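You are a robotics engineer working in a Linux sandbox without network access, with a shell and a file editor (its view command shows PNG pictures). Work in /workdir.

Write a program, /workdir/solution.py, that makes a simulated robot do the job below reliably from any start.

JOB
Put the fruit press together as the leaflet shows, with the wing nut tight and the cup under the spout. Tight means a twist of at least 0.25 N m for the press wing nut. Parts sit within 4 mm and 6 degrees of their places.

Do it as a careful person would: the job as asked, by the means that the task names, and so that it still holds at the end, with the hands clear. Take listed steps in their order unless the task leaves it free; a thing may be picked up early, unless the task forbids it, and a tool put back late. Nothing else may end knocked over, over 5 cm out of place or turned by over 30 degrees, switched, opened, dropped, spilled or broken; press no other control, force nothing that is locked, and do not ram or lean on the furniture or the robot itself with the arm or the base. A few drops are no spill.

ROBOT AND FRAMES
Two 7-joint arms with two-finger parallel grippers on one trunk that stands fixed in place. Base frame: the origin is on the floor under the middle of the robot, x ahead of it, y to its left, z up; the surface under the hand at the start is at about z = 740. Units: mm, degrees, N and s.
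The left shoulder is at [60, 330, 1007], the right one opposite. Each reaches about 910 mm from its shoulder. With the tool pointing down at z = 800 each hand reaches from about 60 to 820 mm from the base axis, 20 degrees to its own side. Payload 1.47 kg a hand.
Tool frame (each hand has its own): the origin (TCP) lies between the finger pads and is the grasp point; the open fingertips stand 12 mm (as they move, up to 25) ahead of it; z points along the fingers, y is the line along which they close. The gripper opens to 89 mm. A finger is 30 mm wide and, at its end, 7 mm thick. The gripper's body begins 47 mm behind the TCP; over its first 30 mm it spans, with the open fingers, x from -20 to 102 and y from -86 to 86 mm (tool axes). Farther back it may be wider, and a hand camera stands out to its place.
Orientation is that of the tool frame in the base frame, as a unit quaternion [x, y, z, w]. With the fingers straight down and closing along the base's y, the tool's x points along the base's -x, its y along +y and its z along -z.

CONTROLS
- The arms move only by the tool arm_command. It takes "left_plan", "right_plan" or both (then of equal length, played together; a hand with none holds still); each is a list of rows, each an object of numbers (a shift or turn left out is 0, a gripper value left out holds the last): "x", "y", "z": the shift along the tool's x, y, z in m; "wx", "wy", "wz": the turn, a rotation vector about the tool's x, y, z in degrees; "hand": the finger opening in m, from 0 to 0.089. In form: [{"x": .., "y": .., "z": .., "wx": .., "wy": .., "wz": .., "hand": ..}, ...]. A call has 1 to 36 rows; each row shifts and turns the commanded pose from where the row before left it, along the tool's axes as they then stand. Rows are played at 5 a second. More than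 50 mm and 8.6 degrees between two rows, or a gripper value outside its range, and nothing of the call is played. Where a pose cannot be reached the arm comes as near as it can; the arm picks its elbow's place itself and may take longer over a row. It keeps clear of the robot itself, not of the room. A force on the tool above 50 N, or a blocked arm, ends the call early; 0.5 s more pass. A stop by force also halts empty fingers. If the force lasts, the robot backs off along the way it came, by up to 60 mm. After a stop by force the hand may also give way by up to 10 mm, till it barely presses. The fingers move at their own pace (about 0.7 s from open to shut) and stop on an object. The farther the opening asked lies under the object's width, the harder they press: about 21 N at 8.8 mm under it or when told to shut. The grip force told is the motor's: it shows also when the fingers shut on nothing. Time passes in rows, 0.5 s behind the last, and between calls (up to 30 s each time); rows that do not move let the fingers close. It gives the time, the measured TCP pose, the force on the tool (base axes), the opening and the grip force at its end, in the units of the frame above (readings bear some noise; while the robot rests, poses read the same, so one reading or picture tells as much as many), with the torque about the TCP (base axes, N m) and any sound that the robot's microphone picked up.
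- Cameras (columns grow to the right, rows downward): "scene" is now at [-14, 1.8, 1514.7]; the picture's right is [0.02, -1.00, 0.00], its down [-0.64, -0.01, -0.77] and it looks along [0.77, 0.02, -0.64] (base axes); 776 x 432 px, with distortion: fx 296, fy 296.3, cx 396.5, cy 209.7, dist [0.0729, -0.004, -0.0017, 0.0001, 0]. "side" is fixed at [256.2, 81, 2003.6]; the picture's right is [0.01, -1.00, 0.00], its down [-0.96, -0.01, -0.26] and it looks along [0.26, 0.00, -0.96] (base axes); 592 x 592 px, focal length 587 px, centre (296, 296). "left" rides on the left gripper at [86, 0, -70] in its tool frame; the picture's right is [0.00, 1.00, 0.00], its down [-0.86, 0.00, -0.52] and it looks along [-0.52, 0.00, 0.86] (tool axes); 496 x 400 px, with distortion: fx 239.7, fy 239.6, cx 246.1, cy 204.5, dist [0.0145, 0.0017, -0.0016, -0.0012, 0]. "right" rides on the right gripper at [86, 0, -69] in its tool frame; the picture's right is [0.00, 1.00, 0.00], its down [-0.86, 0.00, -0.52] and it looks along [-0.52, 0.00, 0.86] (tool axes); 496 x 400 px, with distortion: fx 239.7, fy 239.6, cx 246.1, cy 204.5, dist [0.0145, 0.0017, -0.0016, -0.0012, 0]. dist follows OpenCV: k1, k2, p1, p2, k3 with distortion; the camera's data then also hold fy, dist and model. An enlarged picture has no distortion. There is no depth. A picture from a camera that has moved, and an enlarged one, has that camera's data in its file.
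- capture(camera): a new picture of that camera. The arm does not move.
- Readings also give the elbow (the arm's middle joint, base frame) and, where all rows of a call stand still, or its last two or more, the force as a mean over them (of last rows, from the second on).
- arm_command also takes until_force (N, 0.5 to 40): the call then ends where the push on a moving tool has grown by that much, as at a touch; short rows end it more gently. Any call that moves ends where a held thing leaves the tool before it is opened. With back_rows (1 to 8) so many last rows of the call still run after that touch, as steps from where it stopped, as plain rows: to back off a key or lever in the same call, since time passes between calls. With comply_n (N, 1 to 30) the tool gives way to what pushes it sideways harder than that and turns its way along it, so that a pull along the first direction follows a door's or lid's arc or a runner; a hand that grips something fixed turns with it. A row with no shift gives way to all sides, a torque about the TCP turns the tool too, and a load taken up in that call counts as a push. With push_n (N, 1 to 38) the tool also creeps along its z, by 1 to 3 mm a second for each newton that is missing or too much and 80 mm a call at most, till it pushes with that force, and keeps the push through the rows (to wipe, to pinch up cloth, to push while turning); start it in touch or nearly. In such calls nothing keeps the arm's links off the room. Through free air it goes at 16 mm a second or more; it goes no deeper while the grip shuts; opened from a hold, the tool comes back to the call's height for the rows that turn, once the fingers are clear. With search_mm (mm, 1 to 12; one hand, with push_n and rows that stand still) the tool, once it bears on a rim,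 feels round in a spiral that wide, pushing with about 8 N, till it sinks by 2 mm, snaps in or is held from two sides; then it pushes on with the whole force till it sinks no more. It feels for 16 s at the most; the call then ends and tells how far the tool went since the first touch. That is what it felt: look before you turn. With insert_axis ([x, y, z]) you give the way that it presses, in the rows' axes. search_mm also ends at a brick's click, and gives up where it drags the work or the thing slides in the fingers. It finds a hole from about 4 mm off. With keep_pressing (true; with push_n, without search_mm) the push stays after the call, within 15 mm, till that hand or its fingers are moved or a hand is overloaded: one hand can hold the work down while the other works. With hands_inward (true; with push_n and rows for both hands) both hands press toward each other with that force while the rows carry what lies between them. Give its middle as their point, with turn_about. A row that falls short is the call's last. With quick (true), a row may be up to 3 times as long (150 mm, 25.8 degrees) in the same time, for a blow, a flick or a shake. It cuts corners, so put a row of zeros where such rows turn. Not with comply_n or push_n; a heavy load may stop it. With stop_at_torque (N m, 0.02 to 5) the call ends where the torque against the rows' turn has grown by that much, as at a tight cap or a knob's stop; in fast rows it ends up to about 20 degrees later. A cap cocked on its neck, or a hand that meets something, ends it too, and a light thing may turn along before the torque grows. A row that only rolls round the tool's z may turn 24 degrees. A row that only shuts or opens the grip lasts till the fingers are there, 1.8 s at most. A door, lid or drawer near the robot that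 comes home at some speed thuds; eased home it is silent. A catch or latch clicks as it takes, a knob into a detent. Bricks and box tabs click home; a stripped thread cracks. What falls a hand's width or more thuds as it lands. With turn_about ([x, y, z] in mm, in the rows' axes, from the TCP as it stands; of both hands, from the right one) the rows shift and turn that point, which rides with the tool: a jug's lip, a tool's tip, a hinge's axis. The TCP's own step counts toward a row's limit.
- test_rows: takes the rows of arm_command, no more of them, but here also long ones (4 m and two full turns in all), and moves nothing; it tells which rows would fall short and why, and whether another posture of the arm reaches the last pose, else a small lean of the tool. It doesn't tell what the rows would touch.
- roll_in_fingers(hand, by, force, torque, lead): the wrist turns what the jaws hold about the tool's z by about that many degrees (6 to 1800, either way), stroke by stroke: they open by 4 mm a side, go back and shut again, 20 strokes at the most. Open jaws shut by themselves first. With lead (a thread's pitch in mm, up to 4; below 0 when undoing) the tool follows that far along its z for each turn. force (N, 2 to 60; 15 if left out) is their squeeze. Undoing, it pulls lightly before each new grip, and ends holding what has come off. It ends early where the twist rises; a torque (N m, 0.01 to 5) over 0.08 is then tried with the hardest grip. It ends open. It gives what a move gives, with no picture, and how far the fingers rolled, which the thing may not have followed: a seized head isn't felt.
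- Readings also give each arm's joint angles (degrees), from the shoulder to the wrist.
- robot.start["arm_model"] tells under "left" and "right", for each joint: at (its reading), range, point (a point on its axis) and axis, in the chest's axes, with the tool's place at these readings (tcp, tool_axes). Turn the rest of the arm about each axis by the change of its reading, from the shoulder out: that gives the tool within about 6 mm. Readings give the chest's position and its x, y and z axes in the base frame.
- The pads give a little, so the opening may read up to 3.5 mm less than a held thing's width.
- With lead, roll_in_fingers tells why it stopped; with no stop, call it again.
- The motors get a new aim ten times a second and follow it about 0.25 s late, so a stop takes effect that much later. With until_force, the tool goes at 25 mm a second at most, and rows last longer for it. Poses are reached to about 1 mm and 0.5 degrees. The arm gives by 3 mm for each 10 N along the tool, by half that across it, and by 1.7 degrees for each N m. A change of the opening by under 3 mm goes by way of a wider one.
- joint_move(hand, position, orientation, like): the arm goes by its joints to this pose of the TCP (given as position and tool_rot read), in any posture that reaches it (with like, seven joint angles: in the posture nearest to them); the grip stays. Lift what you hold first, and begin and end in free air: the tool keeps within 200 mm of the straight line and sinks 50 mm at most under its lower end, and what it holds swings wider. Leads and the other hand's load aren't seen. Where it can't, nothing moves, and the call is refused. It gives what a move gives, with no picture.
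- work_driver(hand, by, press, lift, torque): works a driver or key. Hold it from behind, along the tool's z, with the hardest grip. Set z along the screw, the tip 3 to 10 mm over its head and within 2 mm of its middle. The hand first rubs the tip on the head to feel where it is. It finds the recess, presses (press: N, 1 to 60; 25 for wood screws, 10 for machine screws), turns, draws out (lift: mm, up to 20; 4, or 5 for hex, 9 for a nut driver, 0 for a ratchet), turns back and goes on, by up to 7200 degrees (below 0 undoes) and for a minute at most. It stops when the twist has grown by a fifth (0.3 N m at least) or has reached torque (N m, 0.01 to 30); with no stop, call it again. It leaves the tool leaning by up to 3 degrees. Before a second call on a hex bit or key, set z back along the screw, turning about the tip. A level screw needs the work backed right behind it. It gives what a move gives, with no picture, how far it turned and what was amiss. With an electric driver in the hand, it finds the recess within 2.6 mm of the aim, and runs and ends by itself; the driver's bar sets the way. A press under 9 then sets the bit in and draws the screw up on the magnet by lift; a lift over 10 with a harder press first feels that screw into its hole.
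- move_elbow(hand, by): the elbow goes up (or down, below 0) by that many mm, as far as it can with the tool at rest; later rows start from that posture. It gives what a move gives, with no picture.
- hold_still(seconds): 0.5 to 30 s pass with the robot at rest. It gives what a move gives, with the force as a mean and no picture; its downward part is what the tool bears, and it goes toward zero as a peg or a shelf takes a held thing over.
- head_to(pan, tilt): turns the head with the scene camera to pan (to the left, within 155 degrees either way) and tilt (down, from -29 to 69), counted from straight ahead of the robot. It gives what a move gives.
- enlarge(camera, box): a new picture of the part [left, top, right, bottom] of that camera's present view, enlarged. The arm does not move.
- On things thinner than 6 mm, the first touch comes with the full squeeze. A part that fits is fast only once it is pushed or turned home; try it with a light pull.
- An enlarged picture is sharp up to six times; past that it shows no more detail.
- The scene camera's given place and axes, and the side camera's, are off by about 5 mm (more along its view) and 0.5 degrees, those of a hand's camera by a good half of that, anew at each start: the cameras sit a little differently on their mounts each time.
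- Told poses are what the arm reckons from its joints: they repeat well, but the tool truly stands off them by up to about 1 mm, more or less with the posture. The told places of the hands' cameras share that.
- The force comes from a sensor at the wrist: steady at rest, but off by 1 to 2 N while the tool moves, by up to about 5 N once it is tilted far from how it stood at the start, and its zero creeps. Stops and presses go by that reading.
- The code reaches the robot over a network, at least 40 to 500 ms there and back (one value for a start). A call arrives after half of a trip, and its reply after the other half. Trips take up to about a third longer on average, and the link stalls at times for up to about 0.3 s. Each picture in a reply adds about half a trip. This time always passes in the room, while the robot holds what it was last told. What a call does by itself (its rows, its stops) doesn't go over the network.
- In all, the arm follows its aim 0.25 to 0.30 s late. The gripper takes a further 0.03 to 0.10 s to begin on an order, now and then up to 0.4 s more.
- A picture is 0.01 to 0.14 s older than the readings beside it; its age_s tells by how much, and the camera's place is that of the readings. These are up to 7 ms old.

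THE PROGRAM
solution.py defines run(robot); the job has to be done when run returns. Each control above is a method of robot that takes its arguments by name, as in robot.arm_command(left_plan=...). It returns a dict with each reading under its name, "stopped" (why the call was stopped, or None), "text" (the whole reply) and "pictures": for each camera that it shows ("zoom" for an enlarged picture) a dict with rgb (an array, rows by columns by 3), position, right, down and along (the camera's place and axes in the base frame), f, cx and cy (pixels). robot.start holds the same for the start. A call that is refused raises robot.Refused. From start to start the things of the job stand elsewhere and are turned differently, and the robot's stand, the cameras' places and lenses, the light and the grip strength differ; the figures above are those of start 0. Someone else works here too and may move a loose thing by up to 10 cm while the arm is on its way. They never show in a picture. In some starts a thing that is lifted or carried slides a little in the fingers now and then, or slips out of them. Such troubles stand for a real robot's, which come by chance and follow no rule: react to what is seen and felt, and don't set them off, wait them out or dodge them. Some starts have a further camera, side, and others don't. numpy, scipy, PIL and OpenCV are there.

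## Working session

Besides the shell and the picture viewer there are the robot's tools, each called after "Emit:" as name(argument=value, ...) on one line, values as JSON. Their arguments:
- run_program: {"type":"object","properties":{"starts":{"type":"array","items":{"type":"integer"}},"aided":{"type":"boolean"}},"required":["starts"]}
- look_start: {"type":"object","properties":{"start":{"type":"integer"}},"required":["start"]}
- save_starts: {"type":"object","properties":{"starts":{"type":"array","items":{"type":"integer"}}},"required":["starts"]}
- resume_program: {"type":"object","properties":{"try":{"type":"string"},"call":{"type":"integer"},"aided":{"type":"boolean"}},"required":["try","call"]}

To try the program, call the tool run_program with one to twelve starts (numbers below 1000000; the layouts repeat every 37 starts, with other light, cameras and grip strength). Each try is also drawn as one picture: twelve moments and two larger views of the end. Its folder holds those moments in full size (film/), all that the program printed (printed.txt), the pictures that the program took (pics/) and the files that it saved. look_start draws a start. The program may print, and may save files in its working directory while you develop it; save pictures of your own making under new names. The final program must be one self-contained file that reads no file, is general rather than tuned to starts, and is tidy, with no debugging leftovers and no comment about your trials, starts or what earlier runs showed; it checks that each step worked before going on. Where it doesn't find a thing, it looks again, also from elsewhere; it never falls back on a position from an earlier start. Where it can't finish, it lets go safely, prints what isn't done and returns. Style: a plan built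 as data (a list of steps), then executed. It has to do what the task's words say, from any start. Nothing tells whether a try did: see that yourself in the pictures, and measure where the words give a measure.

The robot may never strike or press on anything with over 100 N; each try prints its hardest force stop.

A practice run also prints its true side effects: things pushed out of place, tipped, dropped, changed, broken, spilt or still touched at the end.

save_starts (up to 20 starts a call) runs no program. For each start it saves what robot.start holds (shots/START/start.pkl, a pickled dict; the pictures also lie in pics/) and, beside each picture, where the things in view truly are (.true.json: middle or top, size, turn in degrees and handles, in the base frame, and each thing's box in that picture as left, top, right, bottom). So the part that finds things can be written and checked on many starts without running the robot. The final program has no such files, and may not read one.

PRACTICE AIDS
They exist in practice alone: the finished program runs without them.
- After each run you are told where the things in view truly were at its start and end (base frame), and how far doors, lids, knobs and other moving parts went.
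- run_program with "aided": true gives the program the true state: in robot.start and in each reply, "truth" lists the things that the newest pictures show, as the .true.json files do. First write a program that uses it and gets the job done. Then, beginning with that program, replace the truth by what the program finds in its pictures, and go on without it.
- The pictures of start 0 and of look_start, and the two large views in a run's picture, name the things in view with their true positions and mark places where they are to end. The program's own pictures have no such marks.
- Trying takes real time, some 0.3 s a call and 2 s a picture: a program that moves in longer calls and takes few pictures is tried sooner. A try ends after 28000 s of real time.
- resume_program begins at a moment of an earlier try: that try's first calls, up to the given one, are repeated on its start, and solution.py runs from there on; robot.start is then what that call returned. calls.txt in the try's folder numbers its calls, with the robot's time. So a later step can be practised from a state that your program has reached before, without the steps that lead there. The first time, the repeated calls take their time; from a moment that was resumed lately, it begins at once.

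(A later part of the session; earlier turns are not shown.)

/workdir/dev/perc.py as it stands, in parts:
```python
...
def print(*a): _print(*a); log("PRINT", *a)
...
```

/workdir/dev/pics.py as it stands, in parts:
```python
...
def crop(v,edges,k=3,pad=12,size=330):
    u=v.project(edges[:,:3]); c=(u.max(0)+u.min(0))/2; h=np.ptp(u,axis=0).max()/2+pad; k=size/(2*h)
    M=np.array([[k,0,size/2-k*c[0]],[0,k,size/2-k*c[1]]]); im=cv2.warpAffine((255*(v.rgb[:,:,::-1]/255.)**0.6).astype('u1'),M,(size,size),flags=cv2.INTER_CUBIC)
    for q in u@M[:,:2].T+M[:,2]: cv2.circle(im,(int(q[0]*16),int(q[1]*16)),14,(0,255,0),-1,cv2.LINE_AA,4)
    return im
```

```bash
cd /workdir && cat src/a_head.py src/b_room.py && grep -n '#' src/c*.py src/d*.py src/e*.py src/f*.py src/g*.py | grep -v -- '----'
```

```text
"""Puts the fruit press together in the order of its leaflet.

Lengths are in mm and angles in degrees, in the robot's base frame. A pose is an array
[x, y, z, yaw, lean, roll]: yaw is the heading of the tool's x (the camera's side), lean tips the
hand's body toward that side, and roll turns it about its x. With both zero the tool points down.
"""
import contextlib
import itertools
import math
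from collections.abc import Callable, Sequence
from dataclasses import astuple, dataclass, field, replace
from functools import partial

import cv2
import numpy as np
from scipy.ndimage import gaussian_filter1d
from scipy.optimize import least_squares
from scipy.spatial.transform import Rotation

TABLE = 740.0
BOARD_TOP = 756.0
TRAY_FLOOR = 816.0
POCKET_TOP = 834.0
POCKET_RADIUS = 70.0
SPINDLE_TOP = 975.0
HOOP_FOOT = 919.0
NUT_START = 969.5
NUT_SEAT = 958.0
PITCH = 2.0
CUP_DISTANCE = 145.0
UP = np.array([0.0, 0.0, 1.0])


class Trouble(Exception):
    """An action did not have the result that it should have."""


# ---------------------------------------------------------------------------- geometry

def wrap(angle, period=360.0):
    return (angle + period / 2) % period - period / 2


def heading(angle):
    angle = np.radians(angle)
    return np.stack([np.cos(angle), np.sin(angle), np.zeros_like(angle)], -1)


def bearing(vector):
    return np.degrees(np.arctan2(vector[..., 1], vector[..., 0]))


def length(vector):
    return np.linalg.norm(vector, axis=-1)


def unit(vector):
    return vector / np.maximum(length(vector), 1e-9)[..., None]


def dot(a, b):
    return (a * b).sum(-1)


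def angle_between(a, b):
    return np.degrees(np.arccos(np.clip(dot(unit(a), unit(b)), -1, 1)))


def square_to(vector, axis):
    return unit(vector - dot(vector, axis)[..., None] * axis)


def at(place, z):
    return np.array([place[0], place[1], z], float)


def pose_of(position, yaw=0.0, lean=0.0):
    return np.array([*position, yaw, lean, 0.0], float)


def moved(pose, shift):
    return pose + np.r_[shift, 0.0, 0.0, 0.0]


def axes_of(pose):
    """The tool's axes, as columns, for one pose or for many."""
    return Rotation.from_euler("ZYX", pose[..., 3:] + [0, 0, 180], degrees=True).as_matrix()


def tipped(pose, tilt, pivot):
    """The pose turned about the pivot by a rotation vector of the base frame."""
    if not np.any(tilt):
        return pose
    turn = Rotation.from_rotvec(tilt, degrees=True)
    angles = (turn * Rotation.from_matrix(axes_of(pose))).as_euler("ZYX", degrees=True) - [0, 0, 180]
    return np.r_[pivot + turn.apply(pose[:3] - pivot), pose[3:] + wrap(angles - pose[3:])]


def sweep(first, last, step):
    """Evenly spaced values up to the last, the first left out."""
    return np.linspace(first, last, 1 + max(1, math.ceil(abs(last - first) / step)))[1:]


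def between(start, end, step, turn):
    """Poses along a straight move, its start left out."""
    change = end - start
    count = max(1, math.ceil(max(length(change[:3]) / step, np.abs(change[3:]).sum() / turn)))
    return start + np.arange(1, count + 1)[:, None] / count * change


# ---------------------------------------------------------------------------- shapes and room

def loft(*sections, spacing=18.0):
    """Points on a solid with rectangular sections (z, x from, x to, y from, y to)."""
    points = []
    for first, last in itertools.pairwise(np.array(sections, float)):
        layers = math.ceil(abs(last[0] - first[0]) / spacing) + 1
        for z, x0, x1, y0, y1 in np.linspace(first, last, layers):
            xs = np.linspace(x0, x1, math.ceil(abs(x1 - x0) / spacing) + 1)
            ys = np.linspace(y0, y1, math.ceil(abs(y1 - y0) / spacing) + 1)
            points += [(x, y, z) for x in xs for y in ys if x in (x0, x1) or y in (y0, y1)]
    return np.array(points)


HAND_BODY = np.vstack([
    loft((-48, -19, 27, -50, 50), (-100, -30, 33, -50, 50), (-192, -37, 37, -46, 46), spacing=26),
    loft((-83, -56, -32, -16, 16), (-122, -56, -32, -16, 16)),
    loft((-68, 88, 98, -14, 14), (-84, 76, 110, -14, 14), (-100, 84, 102, -14, 14)),
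    [(x, 0, -48) for x in (-8, 4, 16)] + [(50, 0, -112), (66, 0, -101)],
])


def fingertip(opening):
    """How far the fingertips stand ahead of the TCP."""
    return math.sqrt(55 ** 2 - (opening / 2 - 8.6) ** 2) - 29.7


def hand_points(opening):
    gap, tip = opening / 2, fingertip(opening)
    finger = np.vstack([
        loft((tip, -16, 16, gap, gap + 7), (tip - 10, -16, 16, gap, gap + 14),
             (tip - 46, -16, 16, gap, gap + 18)),
        loft((tip - 46, -7, 7, gap + 18, gap + 20), (-36 - gap * 0.76, -7, 7, 50, 53 + gap * 0.74)),
    ])
    return np.vstack([HAND_BODY, finger, finger * [1, -1, 1]])


@dataclass
class Prism:
    """An upright obstacle: a rectangle of these half sides, grown by a radius."""
    place: np.ndarray
    top: float
    radius: float = 0.0
    half: tuple = (0.0, 0.0)
    yaw: float = 0.0
    bottom: float = 0.0

    def distance(self, points):
        x, y = points[..., 0] - self.place[0], points[..., 1] - self.place[1]
        cos, sin, _ = heading(self.yaw)
        along, across = np.abs(x * cos + y * sin) - self.half[0], np.abs(y * cos - x * sin) - self.half[1]
        outside = np.hypot(np.maximum(along, 0), np.maximum(across, 0))
        beside = outside + np.minimum(np.maximum(along, across), 0) - self.radius
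        above = np.maximum(points[..., 2] - self.top, self.bottom - points[..., 2])
        return np.where(above > 0, np.hypot(np.maximum(beside, 0), above), np.maximum(beside, above))


@dataclass
class Leaflet:
    """The leaflet, which leans back from its foot line; yaw is the way that it leans."""
    place: np.ndarray
    yaw: float
    half_width: float = 230.0
    top: float = 1005.0

    def distance(self, points):
        offset = points - at(self.place, TABLE)
        ahead = offset @ (0.5 * UP - 0.866 * heading(self.yaw))
        beside = np.abs(offset @ heading(self.yaw + 90)) - self.half_width
        return np.maximum(np.maximum(ahead, beside), points[..., 2] - self.top)


@dataclass
class Room:
    """What the arms have to keep clear of, by name."""
    things: dict = field(default_factory=dict)
    wall: float = -math.inf

    def clearance(self, points, radii, ignore=()):
        """The least gap for each set of balls (points: poses by balls by 3)."""
        gap = points[..., 1] - self.wall
        if "table" not in ignore:
            gap = np.minimum(gap, points[..., 2] - TABLE)
        gap = gap - radii
        low = (points[..., 2] - radii).min(0, initial=math.inf)
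        for name, solids in self.things.items():
            for solid in solids if name not in ignore else ():
                near = low < solid.top + 40
                gap[:, near] = np.minimum(gap[:, near], solid.distance(points[:, near]) - radii[near])
        return np.minimum(gap.min(-1), 40.0)

src/c_view.py:62:# An outline is an array of edge points, one a row: point, tangent, normal and shade. The shade is
src/c_view.py:63:# the change of colour to expect along the normal. A placing is an array [x, y, z, yaw, pitch, roll]
src/c_view.py:64:# of a part's foot, upright at zero.
src/f_job.py:41:# For each part: the width where it is gripped, the fingertips' height, the grip's places across.
src/g_steps.py:292:        except Exception as trouble:  # after any failure the hands still have to let go safely
```

```bash
cd /workdir && cat src/[a-z]_*.py > solution.py && python3 -m py_compile solution.py && awk 'length>120' solution.py | wc -l && python3 -m pyflakes solution.py 2>&1 | head; grep -nE 'open\(|truth|pickle' solution.py; rm -rf tmp/src_042; cp -r src tmp/src_042; md5sum solution.py
```

```text
0
python3.13: No module named pyflakes
3d4240eb5555c48c67c1a01f093addec  solution.py
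```

Emit:
run_program(starts=[27,28,29,30,31,32,33,34,35,36])

```text
start 27: the program ran to its end; ended at 881 s after 384 calls; force stops 0; side effects: none; picture: runs/042_start27/film.png
truly, at the start (base frame, mm): fruit press base middle [444.0, -123.0, 857.0], turned 111.0 degrees; press slat middle [453.0, 293.0, 803.0], turned -81.0 degrees; press slat middle [462.0, 234.0, 803.0], turned -81.0 degrees; press slat middle [471.0, 174.0, 803.0], turned -81.0 degrees; press slat middle [480.0, 115.0, 803.0], turned -81.0 degrees; press slat middle [518.0, 303.0, 803.0], turned -81.0 degrees; press slat middle [527.0, 243.0, 803.0], turned -81.0 degrees; press slat middle [536.0, 184.0, 803.0], turned -81.0 degrees; press slat middle [545.0, 125.0, 803.0], turned -81.0 degrees; press slat middle [584.0, 312.0, 803.0], turned -81.0 degrees; press slat middle [592.0, 253.0, 803.0], turned -81.0 degrees; press slat middle [601.0, 194.0, 803.0], turned -81.0 degrees; press slat middle [610.0, 134.0, 803.0], turned -81.0 degrees; pressing plate middle [338.0, -627.0, 760.0], turned -28.0 degrees; spacer block middle [362.0, -355.0, 755.0], turned -75.0 degrees; spacer block middle [284.0, -418.0, 755.0], turned 5.0 degrees
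truly, at the end (base frame, mm): fruit press base middle [444.0, -123.0, 857.0], turned 111.0 degrees; press slat middle [433.0, -92.0, 873.0], turned 20.0 degrees; press slat middle [403.0, -113.0, 873.0], turned -129.0 degrees; press slat middle [388.0, -147.0, 873.0], turned -99.0 degrees; press slat middle [413.0, -212.0, 873.0], turned -40.0 degrees; press slat middle [392.0, -183.0, 873.0], turned -70.0 degrees; press slat middle [445.0, -227.0, 873.0], turned -10.0 degrees; press slat middle [511.0, -203.0, 873.0], turned -129.0 degrees; press slat middle [481.0, -223.0, 873.0], turned -160.0 degrees; press slat middle [527.0, -169.0, 873.0], turned -100.0 degrees; press slat middle [523.0, -134.0, 873.0], turned -70.0 degrees; press slat middle [502.0, -104.0, 873.0], turned -39.0 degrees; press slat middle [469.0, -89.0, 873.0], turned -9.0 degrees; pressing plate middle [458.0, -157.0, 836.0], turned 38.0 degrees; spacer block middle [458.0, -157.0, 901.0], turned -54.0 degrees; spacer block middle [458.0, -157.0, 871.0], turned 36.0 degrees
put the washer on the spindle: the right hand did not arrive: stopped in row 3 (right hand): the held thing left the tool; the commanded pose is now the measured one
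The press is put together.

start 28: the program ran to its end; ended at 829 s after 325 calls; force stops 0; side effects: none; picture: runs/042_start28/film.png
truly, at the start (base frame, mm): fruit press base middle [460.0, 272.0, 857.0], turned -90.0 degrees; press slat middle [462.0, 709.0, 803.0], turned -101.0 degrees; press slat middle [451.0, 650.0, 803.0], turned -101.0 degrees; press slat middle [440.0, 591.0, 803.0], turned -101.0 degrees; press slat middle [429.0, 532.0, 803.0], turned -101.0 degrees; press slat middle [527.0, 697.0, 803.0], turned -101.0 degrees; press slat middle [516.0, 638.0, 803.0], turned -101.0 degrees; press slat middle [505.0, 579.0, 803.0], turned -101.0 degrees; press slat middle [493.0, 520.0, 803.0], turned -101.0 degrees; press slat middle [592.0, 684.0, 803.0], turned -101.0 degrees; press slat middle [581.0, 625.0, 803.0], turned -101.0 degrees; press slat middle [569.0, 566.0, 803.0], turned -101.0 degrees; press slat middle [558.0, 508.0, 803.0], turned -101.0 degrees; pressing plate middle [272.0, -20.0, 760.0], turned 75.0 degrees; spacer block middle [296.0, 197.0, 755.0], turned 78.0 degrees; spacer block middle [407.0, -6.0, 755.0], turned -13.0 degrees
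truly, at the end (base frame, mm): fruit press base middle [460.0, 272.0, 857.0], turned -90.0 degrees; press slat middle [530.0, 310.0, 873.0], turned 90.0 degrees; press slat middle [495.0, 249.0, 873.0], turned -150.0 degrees; press slat middle [460.0, 240.0, 873.0], turned 180.0 degrees; press slat middle [390.0, 310.0, 873.0], turned 90.0 degrees; press slat middle [460.0, 380.0, 873.0], turned -180.0 degrees; press slat middle [520.0, 345.0, 873.0], turned 120.0 degrees; press slat middle [521.0, 275.0, 873.0], turned -120.0 degrees; press slat middle [426.0, 249.0, 873.0], turned 150.0 degrees; press slat middle [399.0, 275.0, 873.0], turned 120.0 degrees; press slat middle [399.0, 345.0, 873.0], turned -120.0 degrees; press slat middle [495.0, 371.0, 873.0], turned 150.0 degrees; pressing plate middle [459.0, 310.0, 836.0], turned -155.0 degrees; spacer block middle [460.0, 309.0, 871.0], turned -172.0 degrees; spacer block middle [460.0, 311.0, 901.0], turned 27.0 degrees; spacer block middle [461.0, 310.0, 931.0], turned -151.0 degrees
The press is put together.

start 29: the program ran to its end; ended at 904 s after 372 calls; force stops 0; side effects: none; picture: runs/042_start29/film.png
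truly, at the start (base frame, mm): fruit press base middle [482.0, -313.0, 857.0], turned 86.0 degrees; press slat middle [407.0, 154.0, 803.0], turned -82.0 degrees; press slat middle [415.0, 95.0, 803.0], turned -82.0 degrees; press slat middle [423.0, 35.0, 803.0], turned -82.0 degrees; press slat middle [431.0, -24.0, 803.0], turned -82.0 degrees; press slat middle [472.0, 163.0, 803.0], turned -82.0 degrees; press slat middle [480.0, 104.0, 803.0], turned -82.0 degrees; press slat middle [489.0, 44.0, 803.0], turned -82.0 degrees; press slat middle [497.0, -15.0, 803.0], turned -82.0 degrees; press slat middle [538.0, 172.0, 803.0], turned -82.0 degrees; press slat middle [546.0, 113.0, 803.0], turned -82.0 degrees; press slat middle [554.0, 53.0, 803.0], turned -82.0 degrees; press slat middle [562.0, -6.0, 803.0], turned -82.0 degrees; pressing plate middle [365.0, -582.0, 760.0], turned 7.0 degrees; spacer block middle [323.0, -420.0, 755.0], turned -95.0 degrees; spacer block middle [663.0, -83.0, 755.0], turned -48.0 degrees
truly, at the end (base frame, mm): fruit press base middle [482.0, -313.0, 857.0], turned 86.0 degrees; press slat middle [439.0, -408.0, 873.0], turned 145.0 degrees; press slat middle [409.0, -345.0, 873.0], turned -94.0 degrees; press slat middle [449.0, -287.0, 873.0], turned -154.0 degrees; press slat middle [484.0, -281.0, 873.0], turned 176.0 degrees; press slat middle [548.0, -356.0, 873.0], turned -94.0 degrees; press slat middle [510.0, -413.0, 873.0], turned -154.0 degrees; press slat middle [415.0, -381.0, 873.0], turned 116.0 degrees; press slat middle [421.0, -310.0, 873.0], turned -124.0 degrees; press slat middle [518.0, -292.0, 873.0], turned 146.0 degrees; press slat middle [541.0, -319.0, 873.0], turned 116.0 degrees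; press slat middle [537.0, -390.0, 873.0], turned -124.0 degrees; press slat middle [473.0, -420.0, 873.0], turned 176.0 degrees; pressing plate middle [479.0, -351.0, 836.0], turned 46.0 degrees; spacer block middle [479.0, -351.0, 931.0], turned 65.0 degrees; spacer block middle [479.0, -351.0, 901.0], turned -158.0 degrees
put spacer 3 on the spindle: the spacer has been moved
start the wing nut: the nut has moved out of the hand's reach
The press is put together.

start 30: the program ran to its end; ended at 930 s after 352 calls; force stops 0; side effects: none; picture: runs/042_start30/film.png
truly, at the start (base frame, mm): fruit press base middle [635.0, -187.0, 857.0], turned 96.0 degrees; press slat middle [619.0, 242.0, 803.0], turned -103.0 degrees; press slat middle [605.0, 183.0, 803.0], turned -103.0 degrees; press slat middle [592.0, 125.0, 803.0], turned -103.0 degrees; press slat middle [578.0, 66.0, 803.0], turned -103.0 degrees; press slat middle [683.0, 227.0, 803.0], turned -103.0 degrees; press slat middle [670.0, 168.0, 803.0], turned -103.0 degrees; press slat middle [656.0, 110.0, 803.0], turned -103.0 degrees; press slat middle [643.0, 52.0, 803.0], turned -103.0 degrees; press slat middle [748.0, 212.0, 803.0], turned -103.0 degrees; press slat middle [734.0, 154.0, 803.0], turned -103.0 degrees; press slat middle [721.0, 95.0, 803.0], turned -103.0 degrees; press slat middle [707.0, 37.0, 803.0], turned -103.0 degrees; pressing plate middle [640.0, -672.0, 760.0], turned 5.0 degrees; spacer block middle [663.0, -469.0, 755.0], turned 9.0 degrees; spacer block middle [441.0, -201.0, 755.0], turned -136.0 degrees
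truly, at the end (base frame, mm): fruit press base middle [635.0, -187.0, 857.0], turned 96.0 degrees; press slat middle [680.0, -281.0, 873.0], turned -144.0 degrees; press slat middle [582.0, -266.0, 873.0], turned -54.0 degrees; press slat middle [574.0, -196.0, 873.0], turned -114.0 degrees; press slat middle [598.0, -168.0, 873.0], turned -144.0 degrees; press slat middle [708.0, -216.0, 873.0], turned -84.0 degrees; press slat middle [647.0, -294.0, 873.0], turned -174.0 degrees; press slat middle [569.0, -232.0, 873.0], turned 96.0 degrees; press slat middle [631.0, -155.0, 873.0], turned -174.0 degrees; press slat middle [695.0, -182.0, 873.0], turned 126.0 degrees; press slat middle [667.0, -160.0, 873.0], turned -24.0 degrees; press slat middle [703.0, -253.0, 873.0], turned -114.0 degrees; press slat middle [611.0, -288.0, 873.0], turned 156.0 degrees; pressing plate middle [639.0, -225.0, 836.0], turned -135.0 degrees; spacer block middle [639.0, -225.0, 931.0], turned 29.0 degrees; spacer block middle [639.0, -223.0, 871.0], turned -157.0 degrees
The press is put together.

start 31: the program ran to its end; ended at 5071 s after 1666 calls; force stops 0; side effects: none; picture: runs/042_start31/film.png
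truly, at the start (base frame, mm): fruit press base middle [410.0, 222.0, 857.0], turned -90.0 degrees; press slat middle [337.0, 647.0, 803.0], turned -88.0 degrees; press slat middle [339.0, 587.0, 803.0], turned -88.0 degrees; press slat middle [341.0, 527.0, 803.0], turned -88.0 degrees; press slat middle [343.0, 467.0, 803.0], turned -88.0 degrees; press slat middle [403.0, 649.0, 803.0], turned -88.0 degrees; press slat middle [405.0, 589.0, 803.0], turned -88.0 degrees; press slat middle [407.0, 529.0, 803.0], turned -88.0 degrees; press slat middle [409.0, 469.0, 803.0], turned -88.0 degrees; press slat middle [469.0, 651.0, 803.0], turned -88.0 degrees; press slat middle [471.0, 591.0, 803.0], turned -88.0 degrees; press slat middle [473.0, 531.0, 803.0], turned -88.0 degrees; press slat middle [475.0, 471.0, 803.0], turned -88.0 degrees; pressing plate middle [289.0, -142.0, 760.0], turned 122.0 degrees; spacer block middle [646.0, -83.0, 755.0], turned -5.0 degrees; spacer block middle [414.0, 4.0, 755.0], turned -155.0 degrees
truly, at the end (base frame, mm): fruit press base middle [410.0, 222.0, 857.0], turned -90.0 degrees; press slat middle [445.0, 320.0, 873.0], turned 150.0 degrees; press slat middle [480.0, 260.0, 873.0], turned 90.0 degrees; press slat middle [445.0, 199.0, 873.0], turned -150.0 degrees; press slat middle [410.0, 190.0, 873.0], turned -180.0 degrees; press slat middle [340.0, 260.0, 873.0], turned 90.0 degrees; press slat middle [410.0, 330.0, 873.0], turned 180.0 degrees; press slat middle [471.0, 294.0, 873.0], turned 120.0 degrees; press slat middle [470.0, 225.0, 873.0], turned -120.0 degrees; press slat middle [376.0, 199.0, 873.0], turned 150.0 degrees; press slat middle [349.0, 225.0, 873.0], turned 120.0 degrees; press slat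 middle [349.0, 296.0, 873.0], turned -120.0 degrees; press slat middle [375.0, 321.0, 873.0], turned -150.0 degrees; pressing plate middle [410.0, 259.0, 836.0], turned 22.0 degrees; spacer block middle [410.0, 260.0, 901.0], turned 3.0 degrees; spacer block middle [410.0, 259.0, 871.0], turned 136.0 degrees
fit the hoop over the slats: the left hand did not arrive: stopped in row 10 (left hand): the held thing left the tool; the commanded pose is now the measured one
start the wing nut: no hand can bring the nut to the press
start the wing nut: no nut is at hand
start the wing nut: no nut is at hand
start the wing nut: no nut is at hand
start the wing nut: no nut is at hand
start the wing nut: the nut is not where it was
start the wing nut: no nut is at hand
start the wing nut: no nut is at hand
start the wing nut: no nut is at hand
start the wing nut: no nut is at hand
Not done: start the wing nut; tighten the wing nut; slide the cup under the spout

start 32: the program ran to its end; ended at 868 s after 344 calls; force stops 0; side effects: none; picture: runs/042_start32/film.png
truly, at the start (base frame, mm): fruit press base middle [413.0, 126.0, 857.0], turned -90.0 degrees; press slat middle [339.0, 531.0, 803.0], turned -102.0 degrees; press slat middle [327.0, 473.0, 803.0], turned -102.0 degrees; press slat middle [314.0, 414.0, 803.0], turned -102.0 degrees; press slat middle [302.0, 355.0, 803.0], turned -102.0 degrees; press slat middle [404.0, 518.0, 803.0], turned -102.0 degrees; press slat middle [391.0, 459.0, 803.0], turned -102.0 degrees; press slat middle [379.0, 400.0, 803.0], turned -102.0 degrees; press slat middle [366.0, 342.0, 803.0], turned -102.0 degrees; press slat middle [469.0, 504.0, 803.0], turned -102.0 degrees; press slat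 middle [456.0, 445.0, 803.0], turned -102.0 degrees; press slat middle [444.0, 386.0, 803.0], turned -102.0 degrees; press slat middle [431.0, 328.0, 803.0], turned -102.0 degrees; pressing plate middle [257.0, -287.0, 760.0], turned 137.0 degrees; spacer block middle [259.0, -72.0, 755.0], turned -86.0 degrees; spacer block middle [564.0, 4.0, 755.0], turned -83.0 degrees
truly, at the end (base frame, mm): fruit press base middle [413.0, 126.0, 857.0], turned -90.0 degrees; press slat middle [483.0, 164.0, 873.0], turned 90.0 degrees; press slat middle [414.0, 94.0, 873.0], turned 180.0 degrees; press slat middle [353.0, 129.0, 873.0], turned -60.0 degrees; press slat middle [378.0, 104.0, 873.0], turned 150.0 degrees; press slat middle [379.0, 225.0, 873.0], turned -150.0 degrees; press slat middle [474.0, 199.0, 873.0], turned 120.0 degrees; press slat middle [474.0, 129.0, 873.0], turned -120.0 degrees; press slat middle [448.0, 104.0, 873.0], turned -150.0 degrees; press slat middle [343.0, 165.0, 873.0], turned 90.0 degrees; press slat middle [353.0, 200.0, 873.0], turned -120.0 degrees; press slat middle [414.0, 234.0, 873.0], turned 180.0 degrees; press slat middle [449.0, 225.0, 873.0], turned 149.0 degrees; pressing plate middle [413.0, 165.0, 836.0], turned -89.0 degrees; spacer block middle [413.0, 164.0, 871.0], turned 22.0 degrees; spacer block middle [413.0, 164.0, 931.0], turned -53.0 degrees
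put spacer 1 on the spindle: the spacer has been moved
The press is put together.

start 33: the program ran to its end; ended at 945 s after 342 calls; force stops 0; side effects: none; picture: runs/042_start33/film.png
truly, at the start (base frame, mm): fruit press base middle [608.0, 231.0, 857.0], turned -90.0 degrees; press slat middle [586.0, 649.0, 803.0], turned -85.0 degrees; press slat middle [591.0, 589.0, 803.0], turned -85.0 degrees; press slat middle [596.0, 529.0, 803.0], turned -85.0 degrees; press slat middle [602.0, 470.0, 803.0], turned -85.0 degrees; press slat middle [652.0, 655.0, 803.0], turned -85.0 degrees; press slat middle [657.0, 595.0, 803.0], turned -85.0 degrees; press slat middle [662.0, 535.0, 803.0], turned -85.0 degrees; press slat middle [667.0, 475.0, 803.0], turned -85.0 degrees; press slat middle [717.0, 661.0, 803.0], turned -85.0 degrees; press slat middle [723.0, 601.0, 803.0], turned -85.0 degrees; press slat middle [728.0, 541.0, 803.0], turned -85.0 degrees; press slat middle [733.0, 481.0, 803.0], turned -85.0 degrees; pressing plate middle [531.0, -165.0, 760.0], turned -4.0 degrees; spacer block middle [575.0, 24.0, 755.0], turned 145.0 degrees; spacer block middle [450.0, 162.0, 755.0], turned 116.0 degrees
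truly, at the end (base frame, mm): fruit press base middle [608.0, 231.0, 857.0], turned -90.0 degrees; press slat middle [678.0, 267.0, 873.0], turned 90.0 degrees; press slat middle [669.0, 233.0, 873.0], turned -120.0 degrees; press slat middle [643.0, 208.0, 873.0], turned -150.0 degrees; press slat middle [608.0, 199.0, 873.0], turned 179.0 degrees; press slat middle [574.0, 330.0, 873.0], turned -150.0 degrees; press slat middle [609.0, 339.0, 873.0], turned 180.0 degrees; press slat middle [644.0, 329.0, 873.0], turned 150.0 degrees; press slat middle [670.0, 303.0, 873.0], turned 120.0 degrees; press slat middle [574.0, 208.0, 873.0], turned 150.0 degrees; press slat middle [548.0, 233.0, 873.0], turned 120.0 degrees; press slat middle [539.0, 269.0, 873.0], turned 90.0 degrees; press slat middle [548.0, 304.0, 873.0], turned -120.0 degrees; pressing plate middle [609.0, 268.0, 836.0], turned -154.0 degrees; spacer block middle [608.0, 268.0, 901.0], turned 166.0 degrees; spacer block middle [609.0, 269.0, 871.0], turned 156.0 degrees
The press is put together.

start 34: the program ran to its end; ended at 925 s after 374 calls; force stops 0; side effects: none; picture: runs/042_start34/film.png
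truly, at the start (base frame, mm): fruit press base middle [512.0, 24.0, 857.0], turned -147.0 degrees; press slat middle [540.0, 477.0, 803.0], turned -106.0 degrees; press slat middle [523.0, 420.0, 803.0], turned -106.0 degrees; press slat middle [506.0, 362.0, 803.0], turned -106.0 degrees; press slat middle [489.0, 304.0, 803.0], turned -106.0 degrees; press slat middle [603.0, 458.0, 803.0], turned -106.0 degrees; press slat middle [586.0, 401.0, 803.0], turned -106.0 degrees; press slat middle [569.0, 343.0, 803.0], turned -106.0 degrees; press slat middle [552.0, 286.0, 803.0], turned -106.0 degrees; press slat middle [666.0, 440.0, 803.0], turned -106.0 degrees; press slat middle [649.0, 382.0, 803.0], turned -106.0 degrees; press slat middle [632.0, 325.0, 803.0], turned -106.0 degrees; press slat middle [615.0, 267.0, 803.0], turned -106.0 degrees; pressing plate middle [386.0, -433.0, 760.0], turned -31.0 degrees; spacer block middle [431.0, -247.0, 755.0], turned 82.0 degrees; spacer block middle [550.0, -191.0, 755.0], turned -97.0 degrees
truly, at the end (base frame, mm): fruit press base middle [512.0, 23.0, 857.0], turned -147.0 degrees; press slat middle [606.0, 12.0, 873.0], turned 63.0 degrees; press slat middle [547.0, -26.0, 873.0], turned -178.0 degrees; press slat middle [512.0, -18.0, 873.0], turned 152.0 degrees; press slat middle [485.0, 6.0, 873.0], turned 123.0 degrees; press slat middle [576.0, 106.0, 873.0], turned 152.0 degrees; press slat middle [603.0, 81.0, 873.0], turned 122.0 degrees; press slat middle [614.0, 46.0, 873.0], turned 92.0 degrees; press slat middle [582.0, -16.0, 873.0], turned -147.0 degrees; press slat middle [474.0, 40.0, 873.0], turned 93.0 degrees; press slat middle [482.0, 75.0, 873.0], turned 62.0 degrees; press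 slat middle [507.0, 103.0, 873.0], turned -148.0 degrees; press slat middle [541.0, 114.0, 873.0], turned -177.0 degrees; pressing plate middle [544.0, 44.0, 836.0], turned 119.0 degrees; spacer block middle [545.0, 44.0, 871.0], turned 31.0 degrees; spacer block middle [544.0, 44.0, 901.0], turned 175.0 degrees
fit the hoop over the slats: the hoop slipped out of the fingers
The press is put together.

start 35: the program ran to its end; ended at 912 s after 342 calls; force stops 0; side effects: none; picture: runs/042_start35/film.png
truly, at the start (base frame, mm): fruit press base middle [556.0, 57.0, 857.0], turned -91.0 degrees; press slat middle [507.0, 486.0, 803.0], turned -90.0 degrees; press slat middle [507.0, 426.0, 803.0], turned -90.0 degrees; press slat middle [507.0, 366.0, 803.0], turned -90.0 degrees; press slat middle [507.0, 306.0, 803.0], turned -90.0 degrees; press slat middle [573.0, 486.0, 803.0], turned -90.0 degrees; press slat middle [573.0, 426.0, 803.0], turned -90.0 degrees; press slat middle [573.0, 366.0, 803.0], turned -90.0 degrees; press slat middle [573.0, 306.0, 803.0], turned -90.0 degrees; press slat middle [639.0, 486.0, 803.0], turned -90.0 degrees; press slat middle [639.0, 426.0, 803.0], turned -90.0 degrees; press slat middle [639.0, 366.0, 803.0], turned -90.0 degrees; press slat middle [639.0, 306.0, 803.0], turned -90.0 degrees; pressing plate middle [407.0, -320.0, 760.0], turned 169.0 degrees; spacer block middle [509.0, -150.0, 755.0], turned 42.0 degrees; spacer block middle [394.0, -30.0, 755.0], turned 13.0 degrees
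truly, at the end (base frame, mm): fruit press base middle [556.0, 57.0, 857.0], turned -91.0 degrees; press slat middle [626.0, 93.0, 873.0], turned 89.0 degrees; press slat middle [617.0, 59.0, 873.0], turned -121.0 degrees; press slat middle [591.0, 33.0, 873.0], turned -151.0 degrees; press slat middle [556.0, 24.0, 873.0], turned -1.0 degrees; press slat middle [522.0, 156.0, 873.0], turned -151.0 degrees; press slat middle [557.0, 164.0, 873.0], turned 179.0 degrees; press slat middle [592.0, 154.0, 873.0], turned 149.0 degrees; press slat middle [618.0, 128.0, 873.0], turned -61.0 degrees; press slat middle [520.0, 34.0, 873.0], turned 149.0 degrees; press slat middle [496.0, 60.0, 873.0], turned 119.0 degrees; press slat middle [486.0, 95.0, 873.0], turned 89.0 degrees; press slat middle [496.0, 130.0, 873.0], turned 59.0 degrees; pressing plate middle [557.0, 95.0, 836.0], turned 106.0 degrees; spacer block middle [557.0, 94.0, 901.0], turned -148.0 degrees; spacer block middle [557.0, 94.0, 871.0], turned 33.0 degrees
slide the cup under the spout: the cup has been moved
The press is put together.

start 36: the program ran to its end; ended at 919 s after 371 calls; force stops 0; side effects: none; picture: runs/042_start36/film.png
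truly, at the start (base frame, mm): fruit press base middle [460.0, 273.0, 857.0], turned -90.0 degrees; press slat middle [446.0, 705.0, 803.0], turned -89.0 degrees; press slat middle [447.0, 645.0, 803.0], turned -89.0 degrees; press slat middle [448.0, 585.0, 803.0], turned -89.0 degrees; press slat middle [449.0, 525.0, 803.0], turned -89.0 degrees; press slat middle [512.0, 706.0, 803.0], turned -89.0 degrees; press slat middle [513.0, 646.0, 803.0], turned -89.0 degrees; press slat middle [514.0, 586.0, 803.0], turned -89.0 degrees; press slat middle [515.0, 526.0, 803.0], turned -89.0 degrees; press slat middle [578.0, 707.0, 803.0], turned -89.0 degrees; press slat middle [579.0, 647.0, 803.0], turned -89.0 degrees; press slat middle [580.0, 587.0, 803.0], turned -89.0 degrees; press slat middle [581.0, 527.0, 803.0], turned -89.0 degrees; pressing plate middle [348.0, -115.0, 760.0], turned 142.0 degrees; spacer block middle [371.0, 28.0, 755.0], turned -176.0 degrees; spacer block middle [541.0, 67.0, 755.0], turned -102.0 degrees
truly, at the end (base frame, mm): fruit press base middle [460.0, 273.0, 857.0], turned -90.0 degrees; press slat middle [495.0, 370.0, 873.0], turned 150.0 degrees; press slat middle [530.0, 310.0, 873.0], turned 90.0 degrees; press slat middle [495.0, 249.0, 873.0], turned -150.0 degrees; press slat middle [460.0, 240.0, 873.0], turned -180.0 degrees; press slat middle [390.0, 310.0, 873.0], turned 90.0 degrees; press slat middle [460.0, 380.0, 873.0], turned -180.0 degrees; press slat middle [521.0, 345.0, 873.0], turned 120.0 degrees; press slat middle [521.0, 275.0, 873.0], turned -120.0 degrees; press slat middle [425.0, 249.0, 873.0], turned 150.0 degrees; press slat middle [400.0, 275.0, 873.0], turned 120.0 degrees; press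 slat middle [399.0, 345.0, 873.0], turned -120.0 degrees; press slat middle [425.0, 371.0, 873.0], turned -150.0 degrees; pressing plate middle [461.0, 310.0, 836.0], turned -66.0 degrees; spacer block middle [461.0, 310.0, 871.0], turned 74.0 degrees; spacer block middle [460.0, 310.0, 901.0], turned -135.0 degrees
The press is put together.
```

```bash
cd /workdir; ls runs/042_start27 runs/042_start27/film; ls runs/042_start27/pics | tail -4; tail -40 runs/042_start27/calls.txt | cut -c1-200; python3 -c "
from PIL import Image
import glob
for f in sorted(glob.glob('runs/042_start27/film/*'))[-3:]+['runs/042_start27/film.png']: print(f, Image.open(f).size)"
```

```text
runs/042_start27:
calls.txt
film
film.png
pics
printed.txt
solution.py

runs/042_start27/film:
00_0s.png
01_39s.png
02_67s.png
03_104s.png
04_153s.png
05_201s.png
06_287s.png
07_367s.png
08_507s.png
09_703s.png
10_784s.png
11_881s.png
419_right.json
419_right.png
432_right.json
432_right.png
345 788.2 s arm_command
346 790.6 s arm_command
347 794.8 s arm_command
348 796.2 s arm_command
349 799.0 s arm_command
350 801.3 s arm_command
351 805.5 s arm_command
352 806.9 s arm_command
353 809.7 s arm_command
354 812.0 s arm_command
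355 816.2 s arm_command
356 817.7 s arm_command
357 820.5 s arm_command
358 822.8 s arm_command
359 831.0 s arm_command
360 832.4 s arm_command
361 833.8 s arm_command
362 835.3 s arm_command
363 836.6 s arm_command
364 838.4 s arm_command
365 843.7 s arm_command
366 843.8 s enlarge
367 851.0 s arm_command
368 851.1 s enlarge
369 852.6 s arm_command
370 852.7 s capture
371 854.8 s arm_command
372 856.5 s arm_command
373 857.8 s arm_command
374 865.4 s arm_command
375 868.6 s arm_command
376 869.6 s arm_command
377 870.6 s arm_command
378 872.2 s arm_command
379 873.5 s arm_command
380 874.5 s arm_command
381 875.7 s arm_command
382 875.8 s capture
383 878.4 s arm_command
384 880.5 s joint_move
runs/042_start27/film/09_703s.png (640, 400)
runs/042_start27/film/10_784s.png (640, 400)
runs/042_start27/film/11_881s.png (640, 400)
runs/042_start27/film.png (1280, 1000)
```

View /workdir/runs/042_start31/film.png

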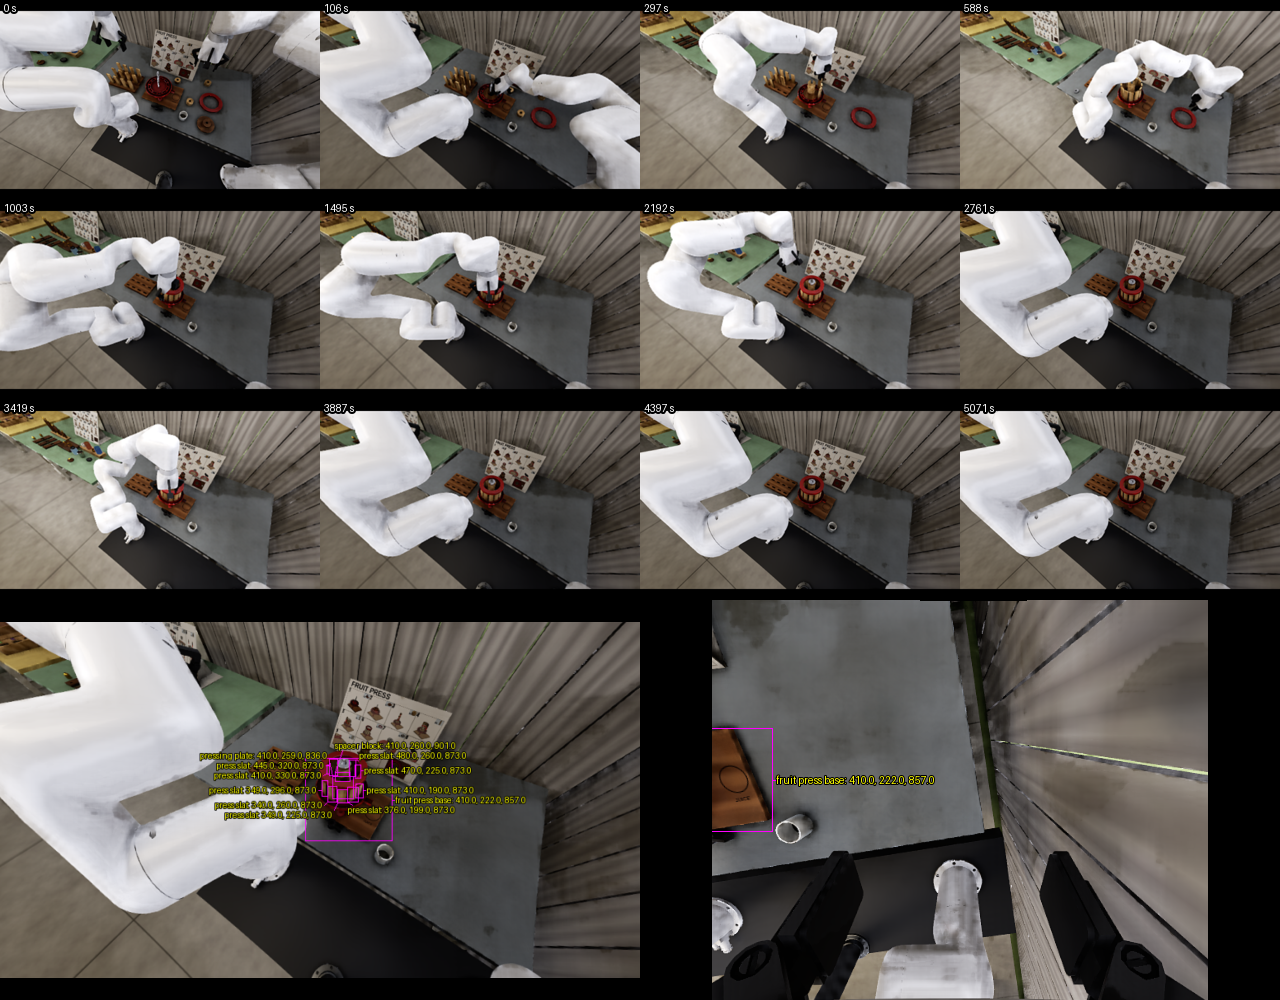

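```bash
cd /workdir && python3 - <<'E'
from PIL import Image, ImageDraw
import glob, json
S=[27,28,29,30,32,33,34,35,36]
# last hand picture (cup check) of each
W=496;H=400
im=Image.new('RGB',(W*3,H*3))
for k,s in enumerate(S):
    f=sorted(glob.glob(f'runs/042_start{s}/pics/*.png'),key=lambda p:int(p.split('/')[-1].split('_')[0]))[-1]
    a=Image.open(f).convert('RGB'); ImageDraw.Draw(a).text((5,5),str(s),fill=(0,255,0)); im.paste(a,((k%3)*W,(k//3)*H))
im.save('tmp/s1.png')
im=Image.new('RGB',(520*3,400*3))
for k,s in enumerate(S):
    f=sorted(glob.glob(f'runs/042_start{s}/film/*.png'))[-1]
    a=Image.open(f).convert('RGB')
    import numpy as np
    x=np.asarray(a).astype(int); m=(x[...,0]>1.9*x[...,1])&(x[...,0]>70)&(x[...,0]>1.9*x[...,2])
    ys,xs=np.nonzero(m); cx,cy=int(np.median(xs)),int(np.median(ys))
    a=a.crop((cx-78,cy-55,cx+78,cy+65)).resize((520,400),Image.LANCZOS)
    ImageDraw.Draw(a).text((5,5),str(s),fill=(0,255,0)); im.paste(a,((k%3)*520,(k//3)*400))
im.save('tmp/s2.png')
E
ls runs/042_start31/pics | wc -l; grep -n 'joint_move\|head_to' runs/042_start31/calls.txt | sed -n '1,80p' | awk '{printf "%s %s %s | ", $1,$2,$4}'
```

```text
1074
1:1 3.8 joint_move | 3:3 8.8 joint_move | 4:4 10.4 head_to | 7:7 15.6 joint_move | 16:16 33.1 joint_move | 17:17 36.4 joint_move | 25:25 53.6 joint_move | 26:26 55.2 head_to | 30:30 67.8 joint_move | 34:34 79.3 joint_move | 35:35 81.5 joint_move | 70:70 181.5 joint_move | 71:71 184.1 joint_move | 241:241 634.4 joint_move | 242:242 637.6 joint_move | 261:261 679.8 joint_move | 262:262 683.1 joint_move | 383:383 1030.1 joint_move | 384:384 1033.4 joint_move | 515:515 1418.9 joint_move | 516:516 1420.2 head_to | 520:520 1428.2 joint_move | 613:613 1705.0 joint_move | 614:614 1708.3 joint_move | 665:665 1863.7 joint_move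 | 666:666 1865.0 head_to | 670:670 1874.6 joint_move | 868:868 2495.8 joint_move | 869:869 2497.1 head_to | 873:873 2507.1 joint_move | 951:951 2759.6 joint_move | 952:952 2760.9 head_to | 956:956 2773.0 joint_move | 977:977 2811.2 joint_move | 978:978 2813.8 joint_move | 984:984 2832.1 joint_move | 985:985 2835.8 joint_move | 999:999 2860.7 joint_move | 1000:1000 2863.9 joint_move | 1015:1015 2915.9 joint_move | 1016:1016 2919.1 joint_move | 1048:1048 3019.1 joint_move | 1049:1049 3022.3 joint_move | 1189:1189 3499.9 joint_move | 1190:1190 3501.2 head_to | 1194:1194 3510.3 joint_move | 1294:1294 3835.9 joint_move | 1295:1295 3839.2 joint_move | 1313:1313 3886.9 joint_move | 1314:1314 3888.2 head_to | 1318:1318 3897.3 joint_move | 1409:1409 4196.8 joint_move | 1410:1410 4200.0 joint_move | 1466:1466 4395.5 joint_move | 1467:1467 4396.9 head_to | 1471:1471 4406.6 joint_move | 1662:1662 5067.4 joint_move | 1663:1663 5068.6 head_to | 
```

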